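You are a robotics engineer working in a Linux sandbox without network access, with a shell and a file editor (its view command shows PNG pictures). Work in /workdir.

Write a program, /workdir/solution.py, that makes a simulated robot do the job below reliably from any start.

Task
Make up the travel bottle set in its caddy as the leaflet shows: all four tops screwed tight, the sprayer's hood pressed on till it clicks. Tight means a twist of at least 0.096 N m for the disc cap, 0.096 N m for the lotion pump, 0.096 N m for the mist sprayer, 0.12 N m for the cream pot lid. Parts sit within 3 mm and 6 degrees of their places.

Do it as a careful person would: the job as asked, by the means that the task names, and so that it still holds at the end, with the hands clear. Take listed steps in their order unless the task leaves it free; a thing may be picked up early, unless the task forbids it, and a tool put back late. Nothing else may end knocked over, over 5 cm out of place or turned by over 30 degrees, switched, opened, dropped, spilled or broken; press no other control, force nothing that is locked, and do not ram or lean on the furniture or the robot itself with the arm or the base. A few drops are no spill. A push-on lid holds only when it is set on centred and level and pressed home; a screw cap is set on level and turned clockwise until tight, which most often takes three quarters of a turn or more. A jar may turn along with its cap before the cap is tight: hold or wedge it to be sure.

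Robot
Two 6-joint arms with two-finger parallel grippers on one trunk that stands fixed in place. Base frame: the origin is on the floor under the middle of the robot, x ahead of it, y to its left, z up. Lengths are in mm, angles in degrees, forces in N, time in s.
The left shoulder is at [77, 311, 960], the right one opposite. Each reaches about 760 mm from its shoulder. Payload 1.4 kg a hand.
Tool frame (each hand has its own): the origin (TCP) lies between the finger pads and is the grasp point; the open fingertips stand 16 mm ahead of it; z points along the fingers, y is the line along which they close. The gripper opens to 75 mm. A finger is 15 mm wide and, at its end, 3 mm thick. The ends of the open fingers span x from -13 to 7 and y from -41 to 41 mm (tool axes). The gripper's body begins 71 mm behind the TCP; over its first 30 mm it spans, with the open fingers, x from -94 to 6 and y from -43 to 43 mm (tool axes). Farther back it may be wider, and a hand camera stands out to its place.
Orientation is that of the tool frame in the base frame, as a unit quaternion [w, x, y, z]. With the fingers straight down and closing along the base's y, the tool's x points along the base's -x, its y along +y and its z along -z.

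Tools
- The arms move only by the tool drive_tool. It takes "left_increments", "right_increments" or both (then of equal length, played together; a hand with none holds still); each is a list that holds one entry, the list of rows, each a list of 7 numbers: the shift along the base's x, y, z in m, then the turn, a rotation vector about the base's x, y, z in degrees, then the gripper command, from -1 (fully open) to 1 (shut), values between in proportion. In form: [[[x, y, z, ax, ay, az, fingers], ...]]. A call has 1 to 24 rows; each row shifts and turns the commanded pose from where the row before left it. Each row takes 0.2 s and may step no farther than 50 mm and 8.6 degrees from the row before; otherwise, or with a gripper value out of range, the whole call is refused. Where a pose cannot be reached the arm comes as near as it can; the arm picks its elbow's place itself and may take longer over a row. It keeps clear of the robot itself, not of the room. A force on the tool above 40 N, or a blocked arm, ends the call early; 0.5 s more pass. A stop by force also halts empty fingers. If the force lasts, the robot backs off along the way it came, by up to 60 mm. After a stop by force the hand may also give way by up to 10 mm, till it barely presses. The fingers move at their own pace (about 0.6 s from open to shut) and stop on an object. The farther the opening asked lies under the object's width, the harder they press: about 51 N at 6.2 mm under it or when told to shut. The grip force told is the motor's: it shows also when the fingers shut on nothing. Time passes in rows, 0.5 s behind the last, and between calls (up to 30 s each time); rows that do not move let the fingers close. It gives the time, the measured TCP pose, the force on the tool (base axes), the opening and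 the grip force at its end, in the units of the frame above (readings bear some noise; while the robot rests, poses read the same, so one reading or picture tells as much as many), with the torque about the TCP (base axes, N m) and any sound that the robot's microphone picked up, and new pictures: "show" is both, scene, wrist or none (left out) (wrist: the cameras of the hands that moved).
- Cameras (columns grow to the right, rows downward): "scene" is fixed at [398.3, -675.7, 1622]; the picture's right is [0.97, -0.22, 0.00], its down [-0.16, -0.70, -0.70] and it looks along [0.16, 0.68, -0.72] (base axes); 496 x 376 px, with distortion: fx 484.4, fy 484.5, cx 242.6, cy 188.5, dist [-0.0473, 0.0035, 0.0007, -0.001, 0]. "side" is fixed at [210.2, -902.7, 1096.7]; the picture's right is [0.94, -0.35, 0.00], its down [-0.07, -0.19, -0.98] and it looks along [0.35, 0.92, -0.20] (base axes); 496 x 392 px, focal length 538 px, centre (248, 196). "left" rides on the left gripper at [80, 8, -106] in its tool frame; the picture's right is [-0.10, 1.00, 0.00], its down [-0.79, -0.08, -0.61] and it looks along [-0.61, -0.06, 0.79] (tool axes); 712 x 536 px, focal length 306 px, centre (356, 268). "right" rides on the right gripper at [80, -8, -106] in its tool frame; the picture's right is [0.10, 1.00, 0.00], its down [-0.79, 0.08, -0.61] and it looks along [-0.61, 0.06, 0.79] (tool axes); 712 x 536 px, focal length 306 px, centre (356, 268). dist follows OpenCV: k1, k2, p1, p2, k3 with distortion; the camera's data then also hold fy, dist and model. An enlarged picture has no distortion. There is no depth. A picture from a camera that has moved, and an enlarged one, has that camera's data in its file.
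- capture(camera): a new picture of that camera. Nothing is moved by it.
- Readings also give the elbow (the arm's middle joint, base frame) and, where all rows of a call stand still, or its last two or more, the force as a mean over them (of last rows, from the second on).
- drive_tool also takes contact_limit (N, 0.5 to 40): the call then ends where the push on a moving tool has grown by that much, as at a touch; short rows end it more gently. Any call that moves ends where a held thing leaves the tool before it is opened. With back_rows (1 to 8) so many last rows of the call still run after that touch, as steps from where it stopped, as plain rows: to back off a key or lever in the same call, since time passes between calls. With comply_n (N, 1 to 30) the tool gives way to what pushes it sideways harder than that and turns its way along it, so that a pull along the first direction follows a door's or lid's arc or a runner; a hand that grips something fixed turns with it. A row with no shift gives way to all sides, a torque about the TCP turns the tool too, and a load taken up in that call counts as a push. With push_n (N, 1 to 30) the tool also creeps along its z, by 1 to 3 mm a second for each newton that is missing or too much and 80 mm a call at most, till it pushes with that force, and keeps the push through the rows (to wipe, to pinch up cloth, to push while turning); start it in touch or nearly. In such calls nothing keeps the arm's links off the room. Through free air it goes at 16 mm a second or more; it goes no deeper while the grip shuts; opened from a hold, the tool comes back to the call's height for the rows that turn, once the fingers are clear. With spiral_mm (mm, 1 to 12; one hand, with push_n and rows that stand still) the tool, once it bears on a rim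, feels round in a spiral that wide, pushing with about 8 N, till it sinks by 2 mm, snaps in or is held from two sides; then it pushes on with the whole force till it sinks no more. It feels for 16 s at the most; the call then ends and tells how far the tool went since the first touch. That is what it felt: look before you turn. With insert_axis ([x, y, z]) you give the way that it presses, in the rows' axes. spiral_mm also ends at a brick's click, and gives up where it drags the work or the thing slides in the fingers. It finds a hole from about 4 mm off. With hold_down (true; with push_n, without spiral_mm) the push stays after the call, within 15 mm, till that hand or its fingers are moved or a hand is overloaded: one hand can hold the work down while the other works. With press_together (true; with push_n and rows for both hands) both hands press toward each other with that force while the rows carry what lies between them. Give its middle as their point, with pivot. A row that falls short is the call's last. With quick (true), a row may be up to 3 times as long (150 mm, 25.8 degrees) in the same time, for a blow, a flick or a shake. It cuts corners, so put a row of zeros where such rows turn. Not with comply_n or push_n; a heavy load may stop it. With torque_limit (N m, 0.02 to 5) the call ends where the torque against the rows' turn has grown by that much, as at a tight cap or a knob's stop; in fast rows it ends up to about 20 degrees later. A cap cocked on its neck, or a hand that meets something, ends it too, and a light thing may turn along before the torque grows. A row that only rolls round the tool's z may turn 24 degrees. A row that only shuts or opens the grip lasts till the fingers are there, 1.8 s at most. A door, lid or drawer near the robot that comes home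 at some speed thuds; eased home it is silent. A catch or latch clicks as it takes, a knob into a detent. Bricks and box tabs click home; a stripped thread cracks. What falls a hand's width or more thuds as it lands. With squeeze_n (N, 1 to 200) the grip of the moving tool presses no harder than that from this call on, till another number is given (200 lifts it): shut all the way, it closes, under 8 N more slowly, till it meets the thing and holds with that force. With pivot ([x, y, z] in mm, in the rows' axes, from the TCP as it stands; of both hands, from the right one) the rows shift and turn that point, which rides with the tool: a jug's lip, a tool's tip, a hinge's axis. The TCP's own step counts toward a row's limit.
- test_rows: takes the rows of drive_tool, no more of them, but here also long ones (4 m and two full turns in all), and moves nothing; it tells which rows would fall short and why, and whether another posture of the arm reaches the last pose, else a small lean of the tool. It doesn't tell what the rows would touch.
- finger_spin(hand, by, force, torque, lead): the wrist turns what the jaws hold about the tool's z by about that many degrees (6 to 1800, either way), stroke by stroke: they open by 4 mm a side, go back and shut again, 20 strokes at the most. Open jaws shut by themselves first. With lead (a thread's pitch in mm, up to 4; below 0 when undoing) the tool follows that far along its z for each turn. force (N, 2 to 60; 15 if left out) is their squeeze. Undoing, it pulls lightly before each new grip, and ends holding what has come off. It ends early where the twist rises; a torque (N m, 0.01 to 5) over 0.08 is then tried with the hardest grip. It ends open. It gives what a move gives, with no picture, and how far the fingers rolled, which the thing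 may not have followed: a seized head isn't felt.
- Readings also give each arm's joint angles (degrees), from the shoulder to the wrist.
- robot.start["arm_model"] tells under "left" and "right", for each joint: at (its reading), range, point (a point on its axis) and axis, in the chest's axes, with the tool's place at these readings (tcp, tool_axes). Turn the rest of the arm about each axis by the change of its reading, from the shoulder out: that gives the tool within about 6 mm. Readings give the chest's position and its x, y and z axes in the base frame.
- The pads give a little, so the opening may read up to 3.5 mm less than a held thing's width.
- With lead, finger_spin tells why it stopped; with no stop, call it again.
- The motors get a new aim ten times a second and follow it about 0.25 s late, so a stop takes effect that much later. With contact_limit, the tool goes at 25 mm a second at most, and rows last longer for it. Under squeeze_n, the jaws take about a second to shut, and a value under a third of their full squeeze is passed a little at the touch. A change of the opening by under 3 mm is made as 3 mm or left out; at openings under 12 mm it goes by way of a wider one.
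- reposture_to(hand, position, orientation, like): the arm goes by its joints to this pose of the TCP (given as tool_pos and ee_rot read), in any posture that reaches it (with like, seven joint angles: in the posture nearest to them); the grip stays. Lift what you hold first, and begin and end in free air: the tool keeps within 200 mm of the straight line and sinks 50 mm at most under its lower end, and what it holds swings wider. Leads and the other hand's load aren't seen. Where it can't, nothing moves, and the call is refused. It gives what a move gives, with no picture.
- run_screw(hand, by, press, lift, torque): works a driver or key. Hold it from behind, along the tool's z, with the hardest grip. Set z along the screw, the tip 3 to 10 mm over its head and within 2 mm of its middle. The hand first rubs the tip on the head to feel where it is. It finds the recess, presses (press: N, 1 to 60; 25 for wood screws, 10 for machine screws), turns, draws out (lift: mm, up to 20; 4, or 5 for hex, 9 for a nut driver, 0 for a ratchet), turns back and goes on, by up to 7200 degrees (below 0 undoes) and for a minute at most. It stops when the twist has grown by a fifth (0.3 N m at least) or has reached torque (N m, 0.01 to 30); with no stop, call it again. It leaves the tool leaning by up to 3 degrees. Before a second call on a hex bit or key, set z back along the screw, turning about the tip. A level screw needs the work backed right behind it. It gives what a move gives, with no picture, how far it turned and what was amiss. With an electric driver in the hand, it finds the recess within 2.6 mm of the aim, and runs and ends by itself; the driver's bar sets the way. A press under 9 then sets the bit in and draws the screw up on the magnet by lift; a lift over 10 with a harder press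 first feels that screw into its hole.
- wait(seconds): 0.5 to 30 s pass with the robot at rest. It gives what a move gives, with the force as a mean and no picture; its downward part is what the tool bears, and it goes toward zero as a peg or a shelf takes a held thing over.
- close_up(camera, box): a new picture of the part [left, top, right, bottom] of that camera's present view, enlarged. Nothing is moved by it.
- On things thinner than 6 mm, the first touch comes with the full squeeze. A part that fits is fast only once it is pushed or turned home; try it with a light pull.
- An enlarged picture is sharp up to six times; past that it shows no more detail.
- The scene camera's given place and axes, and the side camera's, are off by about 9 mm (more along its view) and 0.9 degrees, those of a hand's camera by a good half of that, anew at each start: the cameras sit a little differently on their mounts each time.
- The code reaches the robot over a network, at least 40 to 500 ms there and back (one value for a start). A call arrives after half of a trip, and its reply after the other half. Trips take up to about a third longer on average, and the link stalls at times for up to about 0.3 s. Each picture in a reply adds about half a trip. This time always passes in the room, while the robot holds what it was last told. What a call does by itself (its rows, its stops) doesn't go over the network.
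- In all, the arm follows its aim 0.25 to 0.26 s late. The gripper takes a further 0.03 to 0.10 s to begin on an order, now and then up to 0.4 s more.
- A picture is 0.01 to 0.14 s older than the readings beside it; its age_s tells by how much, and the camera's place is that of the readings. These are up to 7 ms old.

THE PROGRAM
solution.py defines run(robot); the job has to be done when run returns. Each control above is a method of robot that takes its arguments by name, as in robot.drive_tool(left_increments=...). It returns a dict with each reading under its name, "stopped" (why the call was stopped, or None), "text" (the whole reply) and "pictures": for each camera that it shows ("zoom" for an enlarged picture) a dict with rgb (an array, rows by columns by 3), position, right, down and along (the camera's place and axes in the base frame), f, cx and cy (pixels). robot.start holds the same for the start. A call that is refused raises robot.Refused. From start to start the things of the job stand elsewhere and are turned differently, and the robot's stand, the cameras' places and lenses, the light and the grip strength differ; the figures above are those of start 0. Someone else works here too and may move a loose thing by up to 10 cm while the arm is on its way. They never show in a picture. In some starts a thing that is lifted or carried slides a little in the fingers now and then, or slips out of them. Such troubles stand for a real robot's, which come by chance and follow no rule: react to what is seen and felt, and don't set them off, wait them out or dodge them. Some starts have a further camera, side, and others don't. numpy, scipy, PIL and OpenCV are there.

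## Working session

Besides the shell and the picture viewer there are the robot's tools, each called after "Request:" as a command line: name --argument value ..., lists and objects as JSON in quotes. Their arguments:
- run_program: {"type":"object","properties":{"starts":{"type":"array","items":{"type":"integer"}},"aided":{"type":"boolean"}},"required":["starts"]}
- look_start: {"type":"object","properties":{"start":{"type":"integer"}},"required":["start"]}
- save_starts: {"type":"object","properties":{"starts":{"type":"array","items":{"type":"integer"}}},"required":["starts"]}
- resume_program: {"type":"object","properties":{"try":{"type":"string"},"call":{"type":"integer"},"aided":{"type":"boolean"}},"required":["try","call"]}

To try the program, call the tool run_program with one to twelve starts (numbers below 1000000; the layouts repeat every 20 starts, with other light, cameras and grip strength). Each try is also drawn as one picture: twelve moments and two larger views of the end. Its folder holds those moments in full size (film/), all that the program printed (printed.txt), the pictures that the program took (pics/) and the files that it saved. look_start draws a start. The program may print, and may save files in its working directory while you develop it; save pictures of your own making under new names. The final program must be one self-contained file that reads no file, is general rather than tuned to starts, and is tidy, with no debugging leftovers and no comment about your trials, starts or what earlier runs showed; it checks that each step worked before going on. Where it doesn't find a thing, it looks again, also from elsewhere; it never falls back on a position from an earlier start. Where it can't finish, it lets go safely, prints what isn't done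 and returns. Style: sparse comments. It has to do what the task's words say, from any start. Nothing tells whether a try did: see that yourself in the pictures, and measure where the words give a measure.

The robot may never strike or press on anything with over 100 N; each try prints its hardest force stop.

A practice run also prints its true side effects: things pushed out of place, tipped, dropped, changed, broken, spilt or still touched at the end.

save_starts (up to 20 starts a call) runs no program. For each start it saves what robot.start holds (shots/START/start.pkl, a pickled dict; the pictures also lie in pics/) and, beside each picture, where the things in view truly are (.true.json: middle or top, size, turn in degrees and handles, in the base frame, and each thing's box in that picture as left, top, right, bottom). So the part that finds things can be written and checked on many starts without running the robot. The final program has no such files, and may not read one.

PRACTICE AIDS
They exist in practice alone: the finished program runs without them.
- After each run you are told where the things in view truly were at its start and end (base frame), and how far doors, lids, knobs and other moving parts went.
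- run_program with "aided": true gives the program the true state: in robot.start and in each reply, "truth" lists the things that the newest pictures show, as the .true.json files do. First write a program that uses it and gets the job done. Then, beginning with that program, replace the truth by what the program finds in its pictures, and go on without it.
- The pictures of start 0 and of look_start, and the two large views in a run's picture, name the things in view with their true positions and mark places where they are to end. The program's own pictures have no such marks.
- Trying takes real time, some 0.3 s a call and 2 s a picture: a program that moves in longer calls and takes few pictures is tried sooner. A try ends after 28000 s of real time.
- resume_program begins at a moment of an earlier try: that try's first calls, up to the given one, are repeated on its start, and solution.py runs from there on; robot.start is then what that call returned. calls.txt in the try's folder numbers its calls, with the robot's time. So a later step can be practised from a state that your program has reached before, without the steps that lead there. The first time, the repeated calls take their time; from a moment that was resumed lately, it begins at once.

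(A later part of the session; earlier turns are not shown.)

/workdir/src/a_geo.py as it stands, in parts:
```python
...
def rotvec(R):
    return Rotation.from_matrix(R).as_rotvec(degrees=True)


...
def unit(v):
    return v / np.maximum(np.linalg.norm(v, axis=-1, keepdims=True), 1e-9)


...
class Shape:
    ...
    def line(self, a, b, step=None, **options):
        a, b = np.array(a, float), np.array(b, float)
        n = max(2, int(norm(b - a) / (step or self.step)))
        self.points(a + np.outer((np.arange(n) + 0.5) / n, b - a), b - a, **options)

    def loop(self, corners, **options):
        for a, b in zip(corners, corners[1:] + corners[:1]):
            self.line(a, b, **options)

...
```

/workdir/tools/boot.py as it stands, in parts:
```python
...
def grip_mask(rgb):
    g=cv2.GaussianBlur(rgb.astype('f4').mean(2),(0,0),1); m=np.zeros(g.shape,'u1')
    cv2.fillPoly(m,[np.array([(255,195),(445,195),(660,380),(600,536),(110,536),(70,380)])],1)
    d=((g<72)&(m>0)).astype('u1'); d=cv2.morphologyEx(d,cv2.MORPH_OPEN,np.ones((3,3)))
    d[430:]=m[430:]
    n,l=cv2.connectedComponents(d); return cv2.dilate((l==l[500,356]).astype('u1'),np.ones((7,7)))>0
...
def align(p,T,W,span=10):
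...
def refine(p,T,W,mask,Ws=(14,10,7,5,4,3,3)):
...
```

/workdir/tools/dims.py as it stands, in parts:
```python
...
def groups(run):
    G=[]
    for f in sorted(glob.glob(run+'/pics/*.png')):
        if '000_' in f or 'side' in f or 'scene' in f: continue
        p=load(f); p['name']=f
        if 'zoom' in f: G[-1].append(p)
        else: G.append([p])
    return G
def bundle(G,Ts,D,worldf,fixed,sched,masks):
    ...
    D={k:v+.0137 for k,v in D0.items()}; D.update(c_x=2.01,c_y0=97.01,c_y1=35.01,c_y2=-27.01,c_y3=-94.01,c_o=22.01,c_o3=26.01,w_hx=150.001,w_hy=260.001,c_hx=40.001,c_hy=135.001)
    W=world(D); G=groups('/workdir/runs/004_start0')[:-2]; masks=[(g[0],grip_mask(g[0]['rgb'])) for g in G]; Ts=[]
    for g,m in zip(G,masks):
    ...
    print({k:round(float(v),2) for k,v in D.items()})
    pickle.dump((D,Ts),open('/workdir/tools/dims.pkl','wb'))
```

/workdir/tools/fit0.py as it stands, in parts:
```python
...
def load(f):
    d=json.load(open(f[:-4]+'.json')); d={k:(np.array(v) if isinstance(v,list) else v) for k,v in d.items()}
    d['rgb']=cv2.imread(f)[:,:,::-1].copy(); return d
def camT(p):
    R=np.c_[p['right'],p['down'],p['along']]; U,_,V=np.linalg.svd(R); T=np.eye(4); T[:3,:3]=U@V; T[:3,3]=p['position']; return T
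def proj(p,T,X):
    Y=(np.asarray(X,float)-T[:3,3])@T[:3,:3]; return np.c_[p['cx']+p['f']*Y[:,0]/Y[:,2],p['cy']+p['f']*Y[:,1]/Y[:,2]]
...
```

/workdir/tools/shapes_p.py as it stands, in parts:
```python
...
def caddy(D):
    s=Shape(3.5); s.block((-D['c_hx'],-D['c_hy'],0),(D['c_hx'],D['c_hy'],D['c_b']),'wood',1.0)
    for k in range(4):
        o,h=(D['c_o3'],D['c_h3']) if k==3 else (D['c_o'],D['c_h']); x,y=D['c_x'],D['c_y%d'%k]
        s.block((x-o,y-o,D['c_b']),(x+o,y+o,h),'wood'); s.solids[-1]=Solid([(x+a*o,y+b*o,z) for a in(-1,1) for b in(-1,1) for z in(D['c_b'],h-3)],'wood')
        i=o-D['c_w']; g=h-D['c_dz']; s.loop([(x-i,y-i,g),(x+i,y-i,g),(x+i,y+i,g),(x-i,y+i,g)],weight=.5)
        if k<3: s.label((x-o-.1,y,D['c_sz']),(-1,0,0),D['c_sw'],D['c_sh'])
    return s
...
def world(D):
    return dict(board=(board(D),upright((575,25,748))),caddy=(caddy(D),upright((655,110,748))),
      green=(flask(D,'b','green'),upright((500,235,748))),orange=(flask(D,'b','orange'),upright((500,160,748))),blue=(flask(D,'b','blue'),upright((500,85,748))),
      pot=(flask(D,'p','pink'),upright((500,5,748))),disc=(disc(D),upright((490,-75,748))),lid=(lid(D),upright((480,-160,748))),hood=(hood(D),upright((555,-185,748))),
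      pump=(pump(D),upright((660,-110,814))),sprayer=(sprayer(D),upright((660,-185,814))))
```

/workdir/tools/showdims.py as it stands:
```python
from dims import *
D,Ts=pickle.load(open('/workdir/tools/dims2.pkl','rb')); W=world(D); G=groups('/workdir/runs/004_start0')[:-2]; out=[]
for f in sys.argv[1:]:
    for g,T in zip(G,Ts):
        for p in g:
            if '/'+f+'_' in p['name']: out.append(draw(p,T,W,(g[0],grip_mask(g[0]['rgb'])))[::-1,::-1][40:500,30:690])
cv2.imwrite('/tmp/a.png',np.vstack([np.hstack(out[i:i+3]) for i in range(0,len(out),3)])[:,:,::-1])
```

View /tmp/a.png

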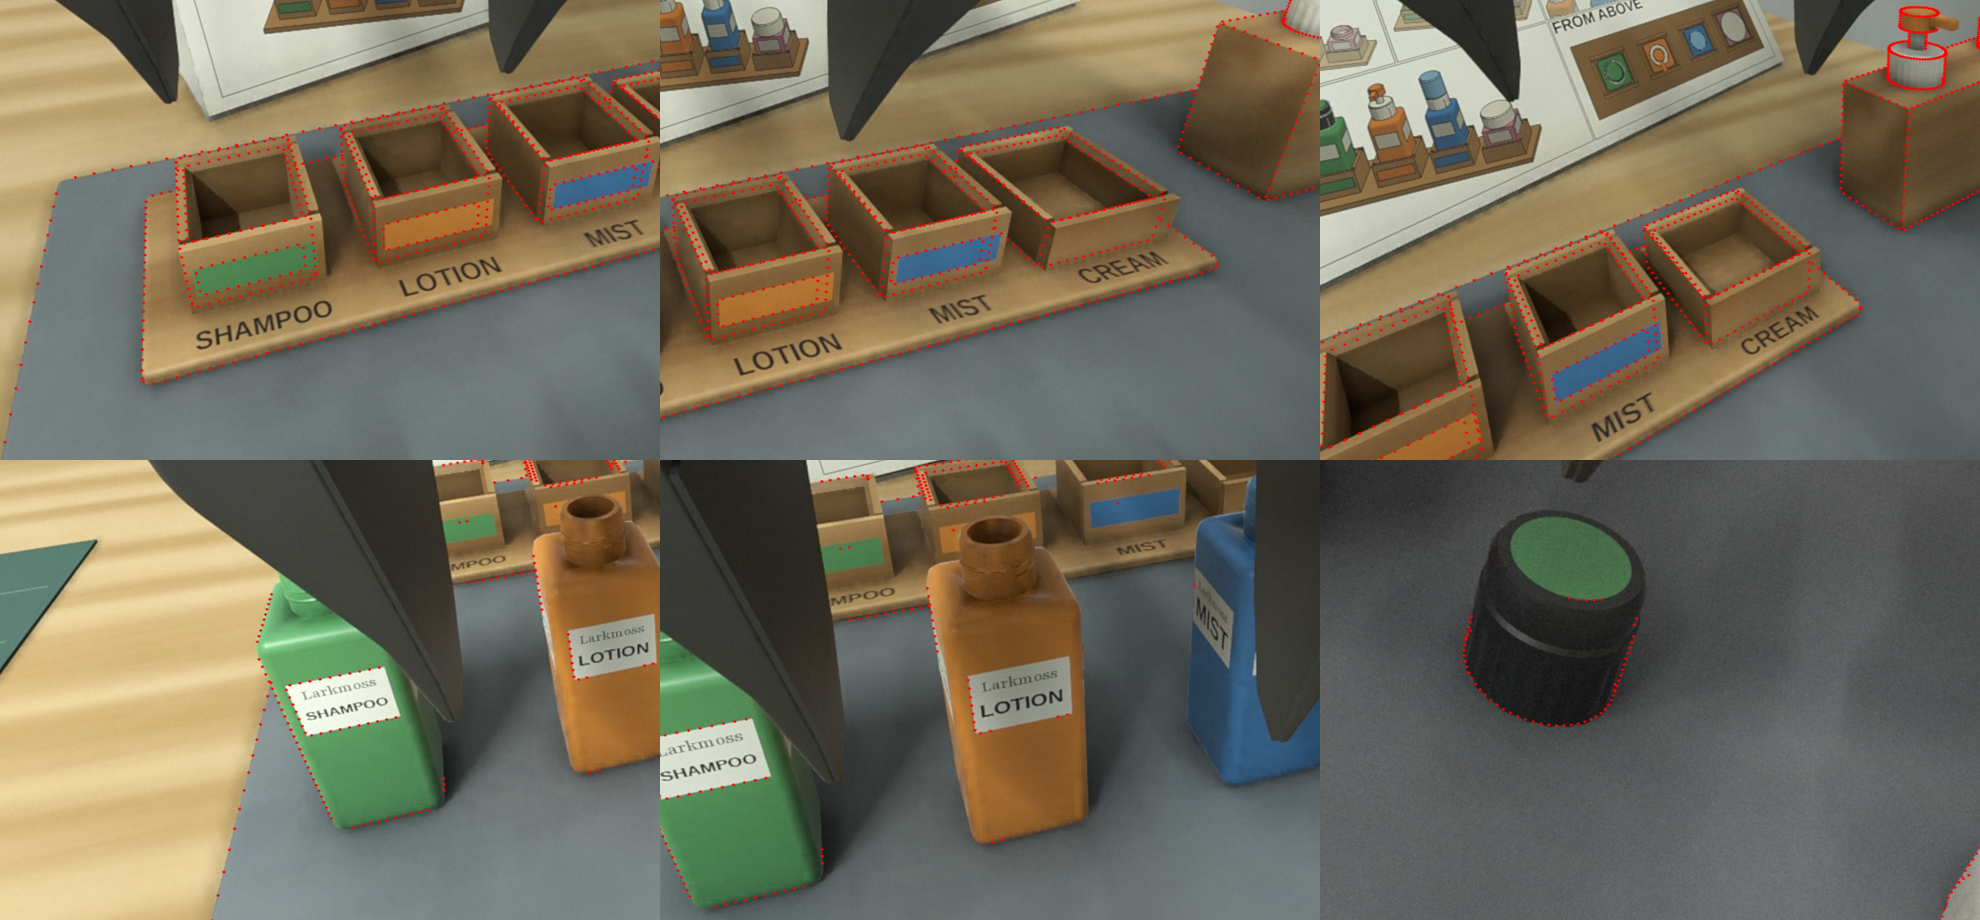

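```bash
cd /workdir/tools; cat > /tmp/v.py <<'E'
import sys; sys.path.insert(0,'/workdir/tools')
from dims import *
D,Ts=pickle.load(open('/workdir/tools/dims2.pkl','rb')); G=groups('/workdir/runs/004_start0')[:-2]
def get(f):
    for g,T in zip(G,Ts):
        for p in g:
            if '/'+f+'_' in p['name']: return p,T
out=[]
s=6
for f,z in [('027',33.9),('028',33.9),('050',33.9),('125',33.9)]:
    p,T=get(f); xs=np.arange(35,-35,-1/s); ys=np.arange(140,-140,-1/s); Y,X=np.meshgrid(ys,xs)
    u=proj(p,T,np.c_[X.ravel()+655,Y.ravel()+110,748+z+0*X.ravel()]).astype('f4').reshape(X.shape+(2,))-.5
    im=cv2.remap(p['rgb'],u[...,0],u[...,1],cv2.INTER_CUBIC)
    for y in range(-140,141,10):
        cv2.line(im,((140-y)*s,0),((140-y)*s,8),(255,0,0)); cv2.putText(im,str(y),((140-y)*s-10,20),0,.35,(255,0,0))
    for x in range(-30,31,10):
        cv2.putText(im,str(x),(0,(35-x)*s+3),0,.35,(255,0,0))
        for y in range(-140,141,10): cv2.circle(im,((140-y)*s,(35-x)*s),1,(255,0,0),-1)
    out.append(im)
cv2.imwrite('/tmp/a.png',np.vstack(out)[:,:,::-1])
E
python /tmp/v.py
```

```text
(no output)
```

View /tmp/a.png

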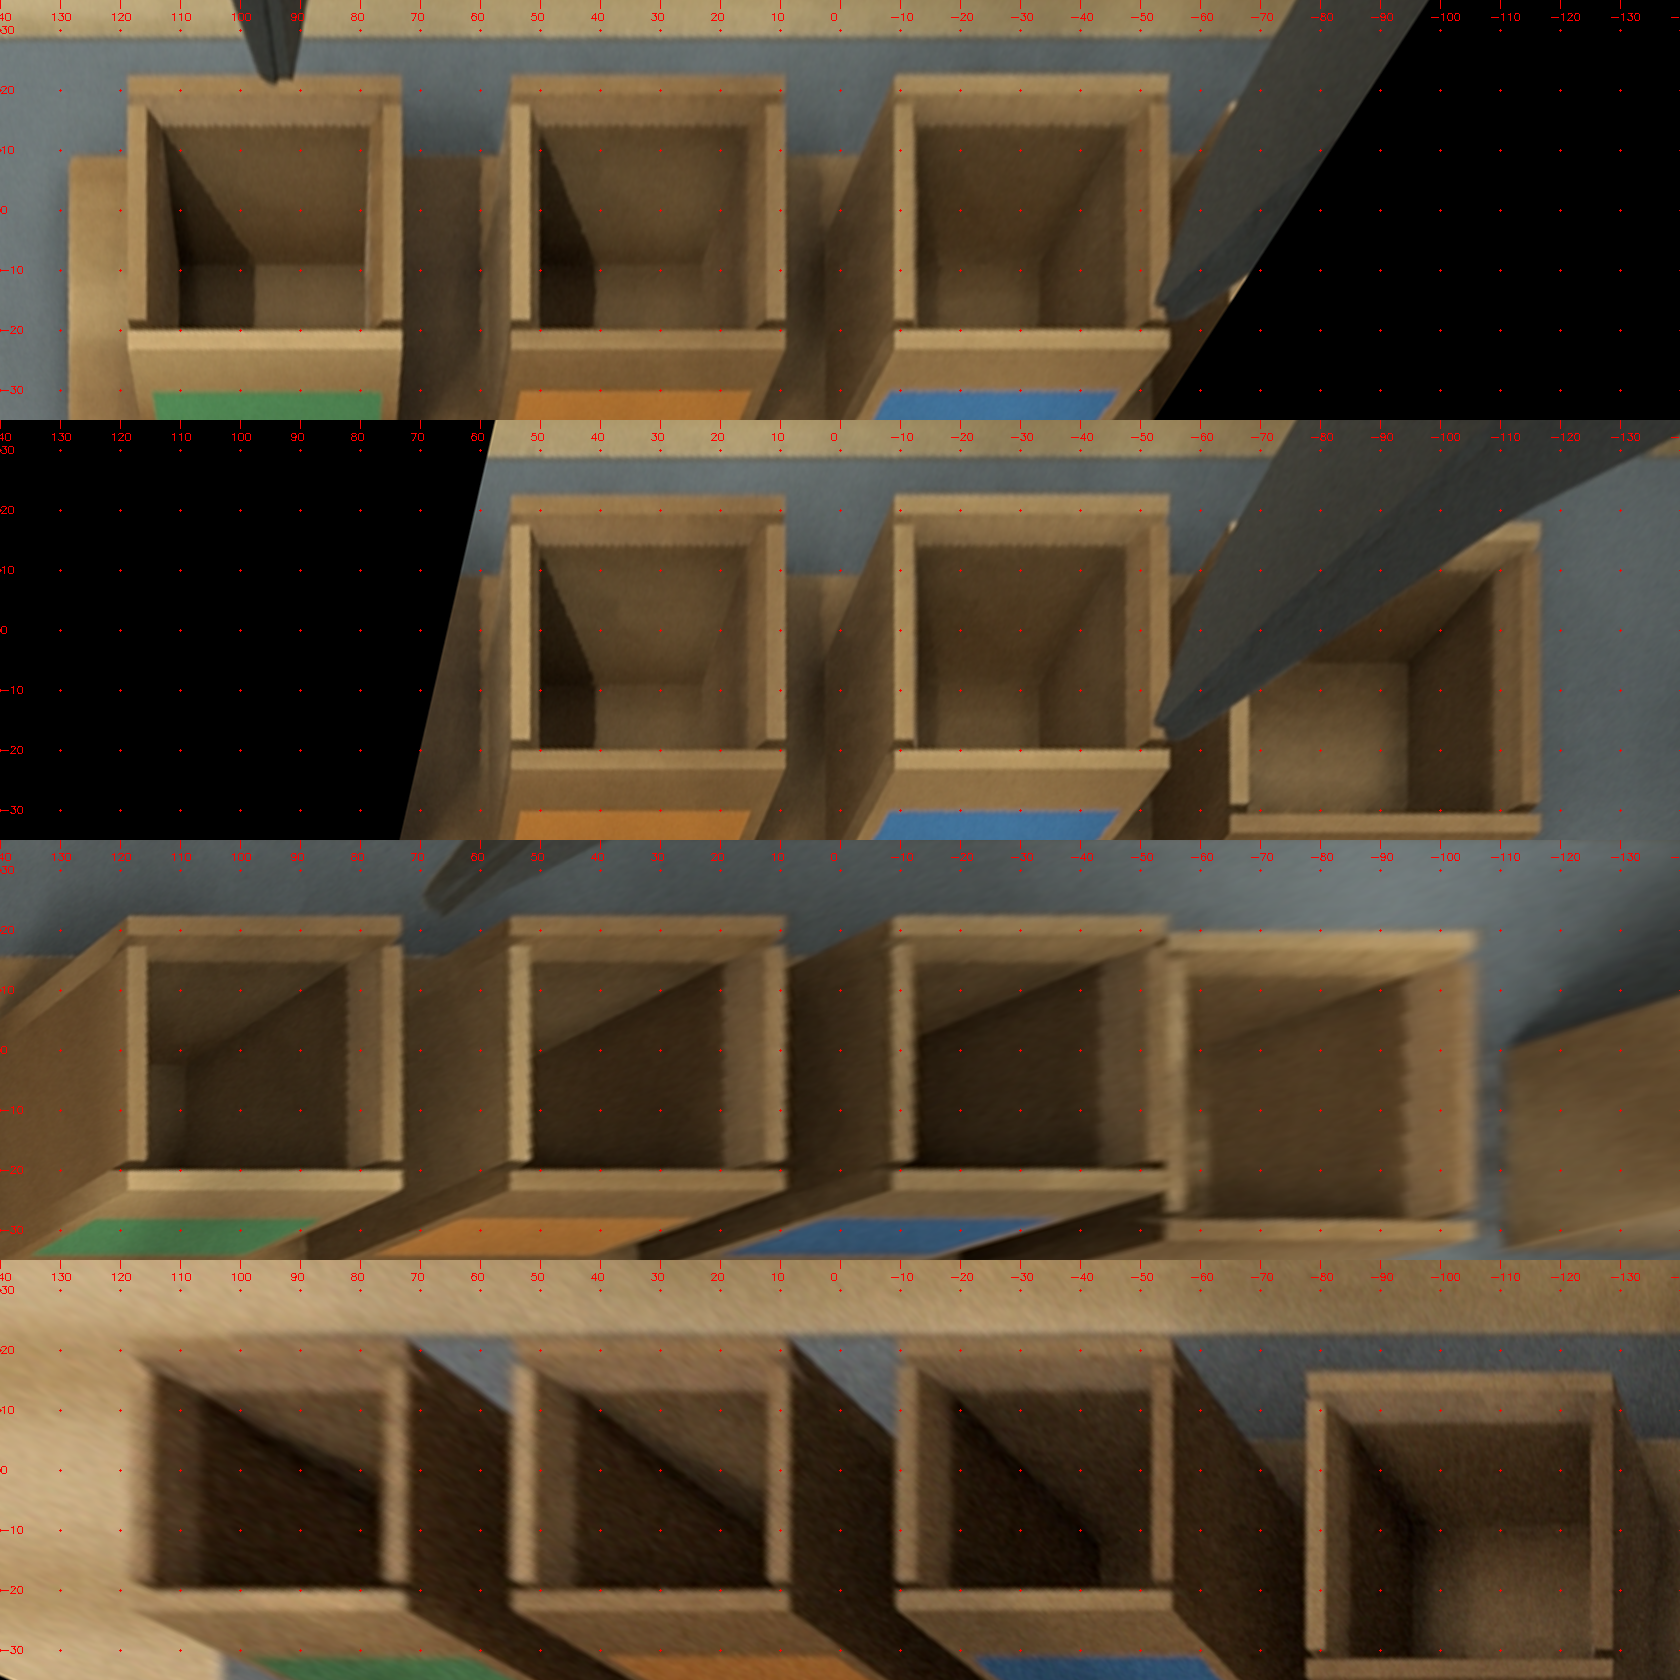

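```bash
cd /workdir/tools; python - <<'E'
s=open('shapes_p.py').read()
s=s.replace("i=o-D['c_w']; g=h-D['c_dz']; s.loop([(x-i,y-i,g),(x+i,y-i,g),(x+i,y+i,g),(x-i,y+i,g)],weight=.5)",
"for i,g in ((o-D['c_w'],h),(o-D['c_w2'],h-D['c_dz'])): s.loop([(x-i,y-i,g),(x+i,y-i,g),(x+i,y+i,g),(x-i,y+i,g)],weight=.5)")
s=s.replace("for z in(D['c_b'],h-3)],'wood')","for z in(D['c_b'],h-6)],'wood')")
open('shapes_p.py','w').write(s)
E
cat > dims2.py <<'E'
from dims import *
D,Ts=pickle.load(open('/workdir/tools/dims.pkl','rb'))
D.update(c_x=.01,c_y0=96.01,c_y1=32.01,c_y2=-32.01,c_y3=-96.01,c_o=22.81,c_o3=26.81,c_w=3.01,c_w2=5.01,c_dz=4.01,c_sw=19.51,b_nr=8.71,p_nr=18.01)
G=groups('/workdir/runs/004_start0')[:-2]; masks=[(g[0],grip_mask(g[0]['rgb'])) for g in G]
D,Ts=bundle(G,Ts,D,world,['w_hx','w_hy','c_hx','c_hy'],[1.2,1,1,.8,.8],masks)
print({k:round(float(v),2) for k,v in D.items()})
pickle.dump((D,Ts),open('/workdir/tools/dims2.pkl','wb'))
E
python dims2.py 2>/dev/null;  python showdims.py 034 035 042 027 028 125 2>/dev/null
```

```text
1.2 0.34; 1 0.33; 1 0.33; 0.8 0.31; 0.8 0.31; {'b_half': 17.1, 'b_rad': 4.41, 'b_h': 74.47, 'b_nr': 8.2, 'b_ir': 6.42, 'b_top': 88.79, 'b_n0': 78.01, 'b_lw': 12.6, 'b_lz': 51.77, 'b_lh': 9.19, 'p_half': 21.04, 'p_rad': 4.15, 'p_h': 39.88, 'p_nr': 16.44, 'p_ir': 16.43, 'p_top': 50.88, 'p_lw': 15.07, 'p_lz': 28.71, 'p_lh': 7.58, 'c_x': -0.08, 'c_y0': 95.97, 'c_y1': 31.98, 'c_y2': -32.05, 'c_y3': -98.03, 'c_o': 22.93, 'c_o3': 26.9, 'c_w': 3.26, 'c_h': 33.67, 'c_h3': 25.7, 'c_b': 5.56, 'c_sw': 20.02, 'c_sz': 17.8, 'c_sh': 7.7, 'c_hx': 40.0, 'c_hy': 135.0, 'k_x': 85.06, 'k_y': -172.54, 'k_hx': 19.92, 'k_hy': 67.36, 'k_h': 65.35, 'd_r': 12.76, 'd_h1': 15.01, 'd_r2': 12.29, 'd_h': 23.01, 'd_gr': 9.52, 'd_top': 24.42, 'l_r': 21.16, 'l_h': 15.41, 'l_r2': 20.01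, 'l_top': 16.01, 'h_r': 13.04, 'h_h': 23.87, 'h_r2': 12.01, 'h_top': 25.51, 'u_r': 13.05, 'u_h': 15.75, 'u_sr': 3.9, 'u_z1': 27.79, 'u_hr': 8.47, 'u_z2': 35.83, 'u_r2': 12.01, 'u_h2': 16.51, 'u_hr2': 7.01, 'u_top': 37.01, 's_r2': 9.5, 's_z2': 24.34, 's_br': 5.87, 's_z3': 35.81, 'w_hx': 150.0, 'w_hy': 260.0, 'w_rad': 3.81, 'c_w2': 5.74, 'c_dz': 2.67}
```

View /tmp/a.png

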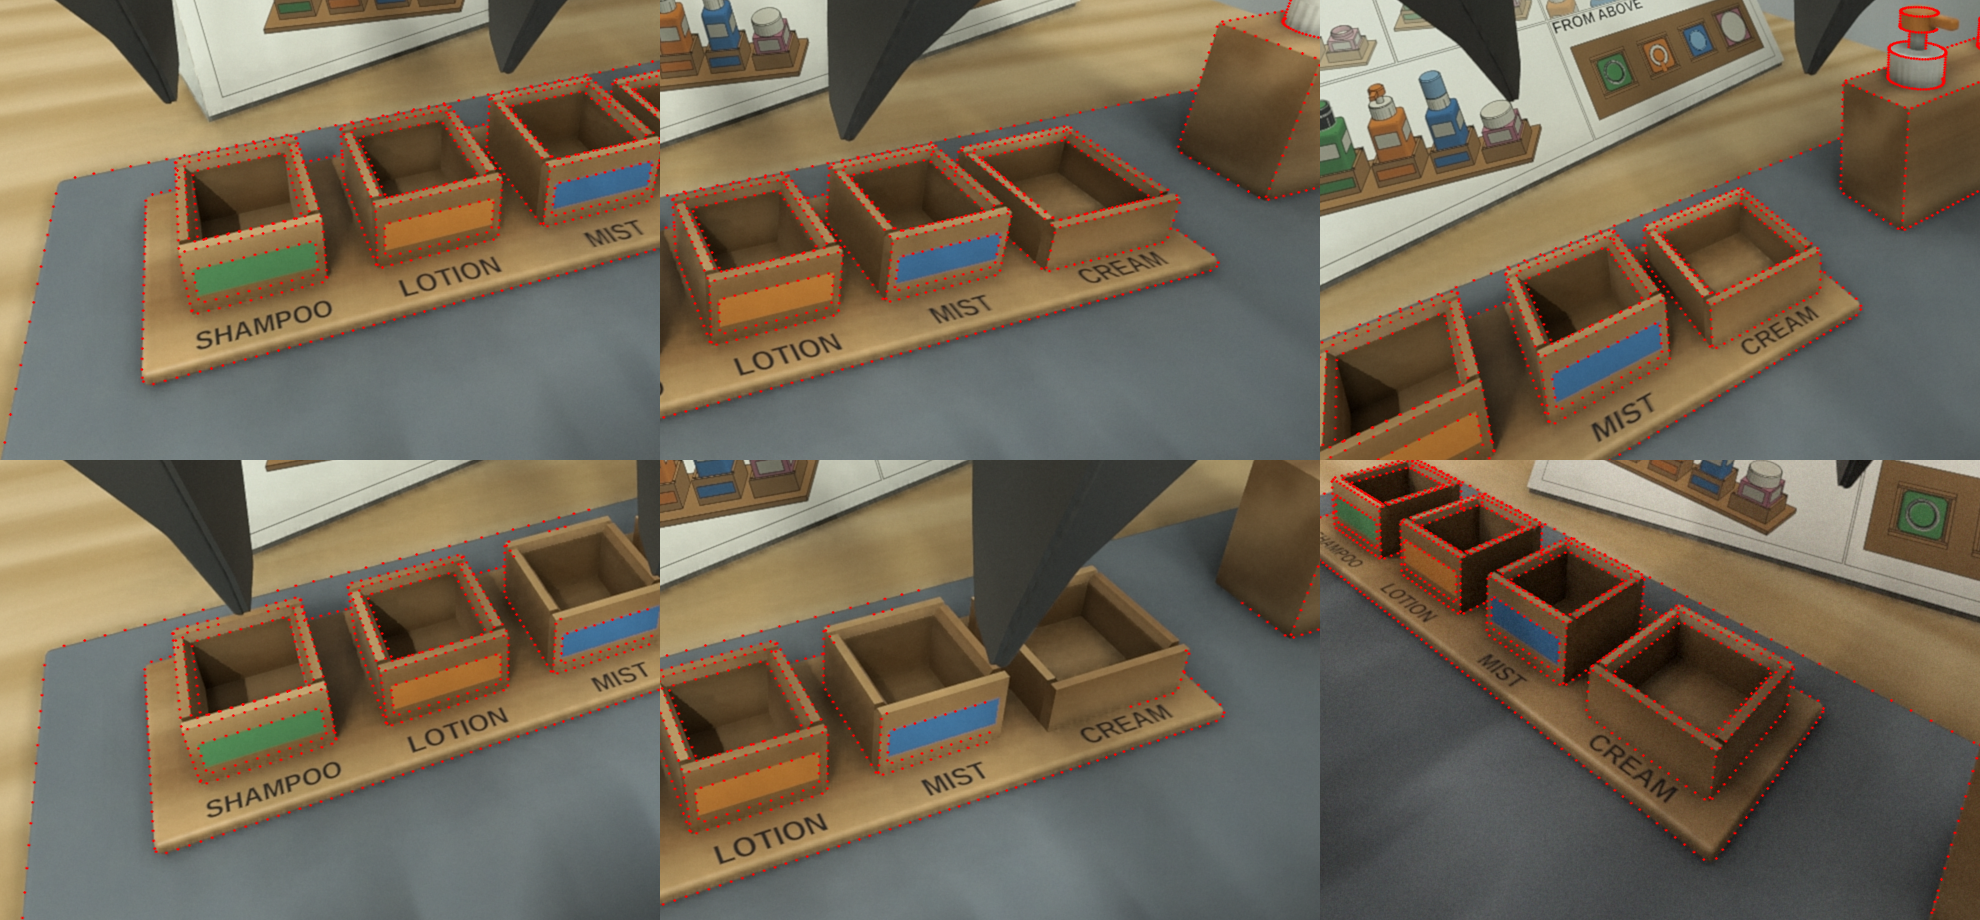

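```bash
cd /workdir/tools; cat > /tmp/v.py <<'E'
import sys; sys.path.insert(0,'/workdir/tools')
from dims import *
D,Ts=pickle.load(open('/workdir/tools/dims2.pkl','rb')); G=groups('/workdir/runs/004_start0')[:-2]
def get(f):
    for g,T in zip(G,Ts):
        for p in g:
            if '/'+f+'_' in p['name']: return p,T
def rect(f,c,hw,z0,z1,s=9,e=None):
    p,T=get(f); c=np.array(c,float)
    if e is None: d=c-T[:3,3]; e=unit(np.cross(d,UP))
    a=np.arange(-hw,hw,1/s); z=np.arange(z1,z0,-1/s); A,Z=np.meshgrid(a,z)
    u=proj(p,T,c+A.ravel()[:,None]*e+Z.ravel()[:,None]*UP).astype('f4').reshape(A.shape+(2,))-.5
    im=cv2.remap(p['rgb'],u[...,0],u[...,1],cv2.INTER_CUBIC); im=(255*(im/255.)**.7).astype('u1')
    for zz in range(z0,z1,5):
        cv2.putText(im,str(zz),(0,(z1-zz)*s+3),0,.35,(255,0,0))
        for aa in range(-hw,hw+1,5): cv2.circle(im,((aa+hw)*s,(z1-zz)*s),1,(255,0,0),-1)
    return im
r1=[rect('035',(655-22.9,110-32,748),25,-5,45,e=np.array([0,-1,0])),rect('015',(500,160,748),25,55,105),rect('017',(500,5,748),25,15,65),rect('083',(500,5,748),25,15,65)]
r2=[rect('111',(660,-110,814),25,-5,45),rect('112',(660,-185,814),25,-5,45),rect('080',(490,-75,748),25,-15,35),rect('081',(555,-185,748),25,-15,35)]
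cv2.imwrite('/tmp/a.png',np.vstack([np.hstack(r1),np.hstack(r2)])[:,:,::-1])
E
python /tmp/v.py
```

```text
(no output)
```

View /tmp/a.png

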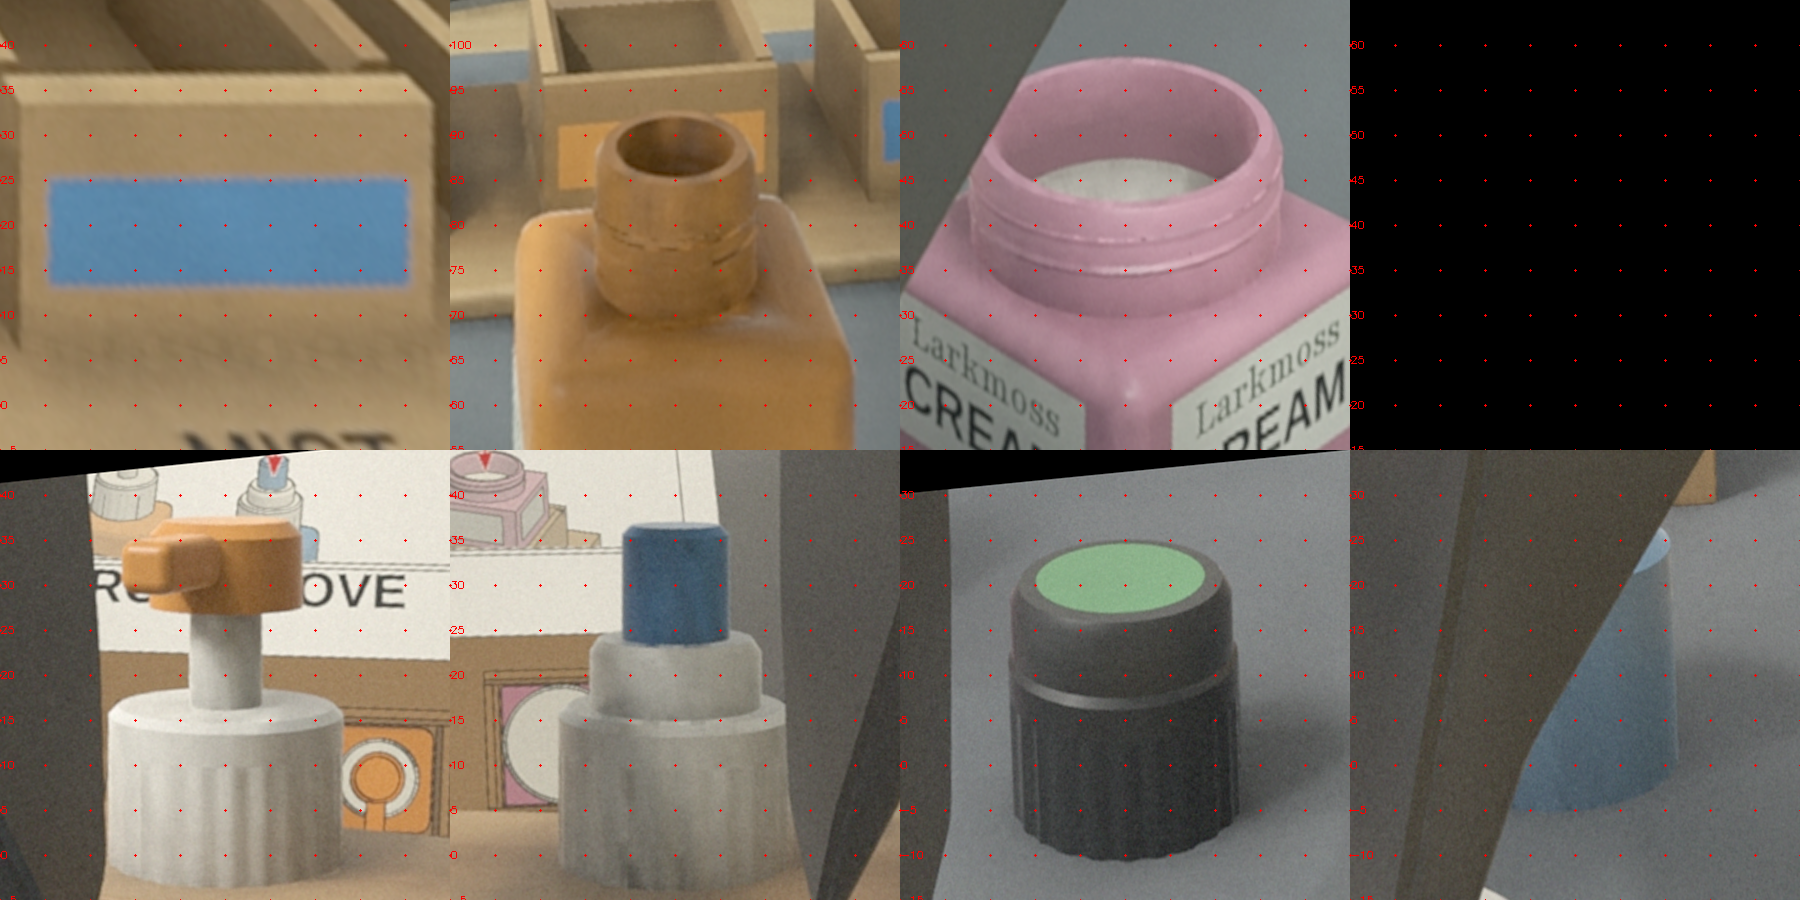

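```bash
cd /workdir/tools; cat > fit6.py <<'E'
from dims import *
import warnings; warnings.simplefilter('ignore')
D,Ts=pickle.load(open('/workdir/tools/dims2.pkl','rb'))
D.update(c_sz=19.2,c_sh=6,c_sw=20,c_b=6,c_w2=5,c_dz=4,p_nr=16.8,p_ir=15.2)
pickle.dump(D,open('/workdir/tools/D.pkl','wb'))
W=world(D); out={}
for s in sys.argv[1:]:
    run='/workdir/runs/006_start'+s
    log=[e for e in pickle.load(open(run+'/log.pkl','rb'))]
    files=[f for f in sorted(glob.glob(run+'/pics/*.png')) if '000_' not in f]
    pics=[(i,e) for i,e in enumerate(log) if e[0]=='pic']
    res=[]; cnt={'left':0,'right':0}
    for f,(i,e) in zip(files,pics):
        h=e[1]
        if h not in cnt or e[2] is not None: continue
        cnt[h]+=1
        if cnt[h]>10: continue
        p=load(f); T,c=align(p,camT(p),W); m=(p,grip_mask(p['rgb'])); T,q=refine(p,T,W,m)
        prev=[x for x in log[:i] if x[0]=='drive' and x[1]==h]
        res.append(dict(h=h,f=f,T=T,Tr=camT(p),q=q,last=e[4],prev=[x[3] for x in prev[-3:]]))
    pickle.dump(res,open('/workdir/tools/fit6_%s.pkl'%s,'wb'))
    print(s,[round(r['q'],2) for r in res])
E
(python fit6.py 0 1 2 5 & python fit6.py 8 9 15 16; wait)
python - <<'E'
from dims import *
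for s in ['0','1','9']:
    for r in pickle.load(open('fit6_%s.pkl'%s,'rb')):
        print(s,r['h'],round(r['q'],2),gap(r['T'],r['Tr']),rotvec(r['Tr'][:3,:3].T@r['T'][:3,:3]),np.array(r['last'][r['h']+'_joint angles']).round())
E
```

```text
8 [np.float64(0.88), np.float64(0.87), np.float64(0.86), np.float64(0.85), np.float64(0.87), np.float64(0.86), np.float64(0.81), np.float64(0.85), np.float64(0.83), np.float64(0.84), np.float64(0.84), np.float64(0.87), np.float64(0.89), np.float64(0.92), np.float64(0.84), np.float64(0.87), np.float64(0.86), np.float64(0.86), np.float64(0.83), np.float64(0.56)]
9 [np.float64(0.86), np.float64(0.86), np.float64(0.88), np.float64(0.36), np.float64(0.87), np.float64(0.82), np.float64(0.82), np.float64(0.85), np.float64(0.81), np.float64(0.58), np.float64(0.87), np.float64(0.9), np.float64(0.88), np.float64(0.97), np.float64(0.81), np.float64(0.88), np.float64(0.9), np.float64(0.87), np.float64(0.82), np.float64(0.85)]
15 [np.float64(0.84), np.float64(0.83), np.float64(0.82), np.float64(0.82), np.float64(0.8), np.float64(0.81), np.float64(0.73), np.float64(0.79), np.float64(0.77), np.float64(0.81), np.float64(0.85), np.float64(0.86), np.float64(0.89), np.float64(0.83), np.float64(0.87), np.float64(0.89), np.float64(0.85), np.float64(0.87), np.float64(0.82), np.float64(0.85)]
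16 [np.float64(0.89), np.float64(0.88), np.float64(0.89), np.float64(0.88), np.float64(0.9), np.float64(0.87), np.float64(0.85), np.float64(0.88), np.float64(0.85), np.float64(0.87), np.float64(0.79), np.float64(0.8), np.float64(0.84), np.float64(0.76), np.float64(0.79), np.float64(0.87), np.float64(0.81), np.float64(0.78), np.float64(0.78), np.float64(0.77)]
0 [np.float64(0.86), np.float64(0.88), np.float64(0.86), np.float64(0.86), np.float64(0.83), np.float64(0.87), np.float64(0.82), np.float64(0.87), np.float64(0.79), np.float64(0.84), np.float64(0.82), np.float64(0.81), np.float64(0.84), np.float64(0.78), np.float64(0.78), np.float64(0.82), np.float64(0.77), np.float64(0.79), np.float64(0.78), np.float64(0.77)]
1 [np.float64(0.89), np.float64(0.88), np.float64(0.87), np.float64(0.87), np.float64(0.87), np.float64(0.89), np.float64(0.82), np.float64(0.86), np.float64(0.83), np.float64(0.85), np.float64(0.86), np.float64(0.88), np.float64(0.89), np.float64(0.84), np.float64(0.87), np.float64(0.91), np.float64(0.85), np.float64(0.86), np.float64(0.84), np.float64(0.84)]
2 [np.float64(0.88), np.float64(0.9), np.float64(0.91), np.float64(0.91), np.float64(0.9), np.float64(0.89), np.float64(0.84), np.float64(0.89), np.float64(0.86), np.float64(0.87), np.float64(0.84), np.float64(0.85), np.float64(0.88), np.float64(0.94), np.float64(0.86), np.float64(0.89), np.float64(0.85), np.float64(0.86), np.float64(0.81), np.float64(0.83)]
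5 [np.float64(0.89), np.float64(0.88), np.float64(0.88), np.float64(0.85), np.float64(0.87), np.float64(0.86), np.float64(0.83), np.float64(0.84), np.float64(0.84), np.float64(0.85), np.float64(0.86), np.float64(0.93), np.float64(0.41), np.float64(0.93), np.float64(0.88), np.float64(0.88), np.float64(0.9), np.float64(0.89), np.float64(0.85), np.float64(0.74)]
0 left 0.86 [2.18 2.04 9.16 1.78 1.78 0.79] [2.39 1.1  0.22] [24. 18.  0. 90. 58. 91.  4.]
0 left 0.88 [0.55 0.91 8.34 1.56 1.89 0.54] [2.25 0.92 0.62] [21. 22.  0. 96. 42. 94. 10.]
0 left 0.86 [ 2.66 -0.55  8.69  1.16  2.23  0.48] [1.88 1.38 1.08] [14. 32.  0. 82. 54. 98. 33.]
0 left 0.86 [0.82 3.4  8.9  1.81 1.88 0.94] [ 2.6   0.45 -0.85] [ 22.  35.   0.  79.  48.  82. -26.]
0 left 0.83 [-0.49  0.3   8.08  1.23  2.36  0.63] [2.66 0.63 0.04] [16. 44.  0. 63. 48. 90.  0.]
0 left 0.87 [-4.63 -1.35  4.16  0.73  2.44  0.72] [2.54 0.61 0.47] [13. 37.  0. 86. 13. 99.  9.]
0 left 0.82 [-2.24  0.86  4.96  0.36  2.71  0.69] [ 1.57  0.12 -2.34] [ -3.  39.   0.  73.  46.  55. -56.]
0 left 0.87 [-3.26  4.52  5.1   0.76  2.5   1.07] [ 2.38  0.77 -1.32] [  9.   4.   0. 132.   5.  68. -23.]
0 left 0.79 [-1.88  3.72  4.29  1.65  1.79  0.8 ] [1.67 0.89 1.72] [ 34.  21.   0. 107.  15. 119.  33.]
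0 left 0.84 [-2.67  3.99  5.06  1.8   2.09  0.78] [2.79 0.66 0.2 ] [30. 34.  0. 88. 18. 90. -0.]
0 right 0.82 [  5.03 -10.81   5.04  -3.02   2.7    2.75] [ 3.67  1.34 -2.94] [30. 23.  0. 84. 59. 93. 10.]
0 right 0.81 [ 2.8  -9.73  3.27 -3.12  2.71  2.92] [ 3.53  1.5  -3.29] [28. 28.  0. 87. 45. 94. 13.]
0 right 0.84 [-0.13 -5.58  4.28 -2.13  3.64  3.02] [ 2.92  0.63 -4.23] [17. 36.  0. 79. 53. 99. 36.]
0 right 0.78 [  8.6  -11.21   2.85  -2.78   2.37   2.64] [ 3.4   2.86 -0.7 ] [ 29.  39.   0.  72.  51.  81. -29.]
0 right 0.78 [ 1.45 -7.83 -0.1  -2.81  3.26  2.73] [ 3.91  2.35 -2.28] [16. 42.  0. 68. 34. 89. -0.]
0 right 0.82 [-1.1  -9.98 -2.85 -3.9   3.95  2.17] [ 3.35  1.82 -4.58] [ 23.  43.   0.  71.  26. 113.  25.]
0 right 0.77 [ 4.67 -5.31 -1.22 -1.78  2.34  2.32] [2.57 2.67 0.5 ] [  6.  28.   0.  94.  29.  62. -41.]
0 right 0.79 [  4.91 -11.92  -3.04  -3.14   1.83   1.91] [ 3.49  2.09 -0.6 ] [ 23.  10.   0. 123.   5.  71. -20.]
0 right 0.78 [  0.43 -13.51  -3.87  -4.97   3.06   2.13] [ 2.38  1.6  -5.51] [ 38.  26.   0. 100.  21. 122.  38.]
0 right 0.77 [  3.93 -13.2   -4.04  -4.45   1.98   2.22] [ 4.15  2.25 -2.53] [35. 42.  0. 77. 16. 90. -0.]
1 left 0.89 [12.19  7.17  1.81  3.95  2.51 -5.47] [ 3.79 -2.92  5.38] [24. 17.  0. 90. 57. 91.  4.]
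1 left 0.88 [ 9.39  8.37  1.07  4.19  2.77 -5.32] [ 3.67 -2.86  5.65] [21. 23.  0. 95. 42. 93. 10.]
1 left 0.87 [ 3.05  8.79  0.18  3.07  3.95 -5.61] [ 2.89 -2.11  6.6 ] [14. 31.  0. 83. 54. 98. 33.]
1 left 0.87 [15.34  3.57  1.07  4.    1.57 -5.  ] [ 3.97 -3.8   3.64] [ 22.  35.   0.  78.  48.  81. -26.]
1 left 0.87 [ 9.67  6.64  0.14  4.4   2.94 -5.01] [ 4.1  -3.22  5.09] [16. 44.  0. 62. 49. 90.  0.]
1 left 0.89 [ 3.52  7.4  -2.07  5.66  3.74 -3.56] [ 3.91 -3.01  5.86] [12. 37.  0. 86. 14. 98.  9.]
1 left 0.82 [12.54 -4.04 -1.45  3.4   0.52 -4.07] [ 2.97 -3.99  1.91] [ -4.  38.   0.  74.  46.  55. -56.]
1 left 0.86 [11.28  4.1  -0.96  4.88  0.87 -3.28] [ 3.84 -3.1   3.31] [  8.   3.   0. 132.   5.  67. -24.]
1 left 0.83 [ 5.03 14.32 -1.06  6.56  3.71 -3.43] [ 2.72 -2.79  7.31] [ 34.  22.   0. 107.  15. 120.  34.]
1 left 0.85 [11.5   7.91 -1.15  6.    1.24 -3.82] [ 4.15 -3.11  5.03] [30. 34.  0. 88. 19. 90. -0.]
1 right 0.86 [-10.69   1.13  -1.97   2.03  -1.52  -2.07] [-2.2  -0.96  2.23] [30. 23.  0. 83. 59. 92. 10.]
1 right 0.88 [-10.42   2.35  -2.02   2.15  -1.5   -1.68] [-2.1  -0.68  2.19] [29. 28.  0. 88. 45. 94. 13.]
1 right 0.89 [-8.47  4.6  -0.5   1.78 -2.18 -1.85] [-1.61 -0.14  2.95] [18. 36.  0. 79. 53. 99. 36.]
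1 right 0.84 [-8.61 -4.1  -2.19  1.64 -0.94 -2.1 ] [-1.79 -1.91  1.06] [ 29.  40.   0.  71.  52.  81. -29.]
1 right 0.87 [-9.35  0.44 -2.18  2.21 -1.43 -1.13] [-2.05 -0.72  1.88] [16. 42.  0. 70. 33. 90.  0.]
1 right 0.91 [-7.65  2.18 -1.72  2.57 -1.91 -1.04] [-1.55 -0.78  2.88] [ 23.  43.   0.  71.  26. 112.  25.]
1 right 0.85 [-7.66 -3.59 -0.71  1.42 -0.82 -1.25] [-1.56 -1.31  0.33] [  6.  28.   0.  94.  30.  61. -42.]
1 right 0.86 [-8.43 -2.73 -0.93  1.93 -0.63 -1.24] [-1.85 -1.28  0.78] [ 23.  10.   0. 124.   4.  71. -20.]
1 right 0.84 [-8.12  4.43 -2.24  2.87 -1.73 -1.11] [-1.32 -0.81  3.17] [ 38.  27.   0.  99.  21. 122.  38.]
1 right 0.84 [-9.38 -0.61 -3.28  2.29 -0.44 -0.96] [-1.7  -0.89  1.63] [35. 43.  0. 75. 17. 90. -0.]
9 left 0.86 [  6.55  -7.61 -10.06   0.37  -1.26   1.15] [-0.95  1.46 -0.03] [24. 17.  0. 91. 57. 91.  4.]
9 left 0.86 [ 7.84 -6.11 -8.69  0.17 -1.17  1.14] [-1.05  1.25 -0.21] [20. 22.  0. 96. 42. 93.  9.]
9 left 0.88 [  7.37   0.28 -10.68   0.03  -1.36   1.03] [-1.29  0.66 -0.9 ] [14. 32.  0. 82. 54. 98. 33.]
9 left 0.36 [ 1.43  2.49 -4.56 -4.37 -0.55  3.07] [-3.75  1.61 -3.49] [ 22.  35.   0.  79.  48.  81. -26.]
9 left 0.87 [ 8.15 -7.61 -7.11  0.2  -0.73  1.21] [-0.56  1.3  -0.17] [16. 44.  0. 63. 48. 90.  0.]
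9 left 0.82 [ 9.12 -4.55 -1.95 -0.41 -0.89  1.19] [-0.84  1.19 -0.52] [12. 36.  0. 87. 13. 99.  9.]
9 left 0.82 [  4.11 -13.58  -1.68   1.42  -0.06   1.07] [1.31 1.11 0.46] [ -3.  39.   0.  73.  47.  55. -56.]
9 left 0.85 [ 7.13 -9.3   0.07  0.46 -0.44  1.59] [0.11 1.66 0.43] [  8.   3.   0. 132.   4.  68. -24.]
9 left 0.81 [10.74 -0.8  -1.37 -0.94 -1.28  1.28] [-1.09  1.22 -1.23] [ 34.  21.   0. 108.  15. 119.  34.]
9 left 0.58 [  5.11 -10.87  -1.66   0.03  -0.64   1.72] [-0.41  1.79 -0.01] [30. 34.  0. 87. 19. 90. -0.]
9 right 0.87 [-7.57 -3.3   5.2   0.43 -1.25 -0.29] [-1.31 -0.35  0.06] [31. 23.  0. 82. 59. 93. 10.]
9 right 0.9 [-8.93 -2.95  4.61  0.48 -1.37 -0.01] [-1.45 -0.06  0.01] [28. 28.  0. 88. 45. 94. 12.]
9 right 0.88 [-9.07  0.46  6.24  0.47 -1.48 -0.06] [-1.32  0.43  0.71] [17. 36.  0. 78. 54. 99. 36.]
9 right 0.97 [-4.19 -6.93  5.49  0.21 -1.22 -0.44] [-0.7  -0.93 -0.61] [ 29.  39.   0.  72.  51.  80. -28.]
9 right 0.81 [-9.99 -4.05  4.01  0.47 -1.38  0.26] [-1.47  0.16 -0.1 ] [16. 42.  0. 69. 34. 90.  0.]
9 right 0.88 [-10.8   -2.03   3.27   0.52  -1.16   0.05] [-1.09  0.06  0.64] [ 23.  43.   0.  72.  26. 113.  25.]
9 right 0.9 [-5.28 -7.64  5.52  0.22 -1.08 -0.01] [-0.75 -0.23 -0.78] [  6.  28.   0.  94.  29.  61. -41.]
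9 right 0.87 [-6.51 -8.88  4.71  0.22 -1.08 -0.16] [-0.79 -0.31 -0.71] [ 24.  10.   0. 123.   5.  72. -20.]
9 right 0.82 [-11.51  -1.5    2.17   0.45  -1.25   0.04] [-1.2   0.03  0.59] [ 38.  26.   0. 100.  20. 122.  38.]
9 right 0.85 [-8.84 -6.33  2.78  0.16 -0.88  0.15] [-0.8   0.04 -0.43] [35. 43.  0. 75. 17. 90. -0.]
```

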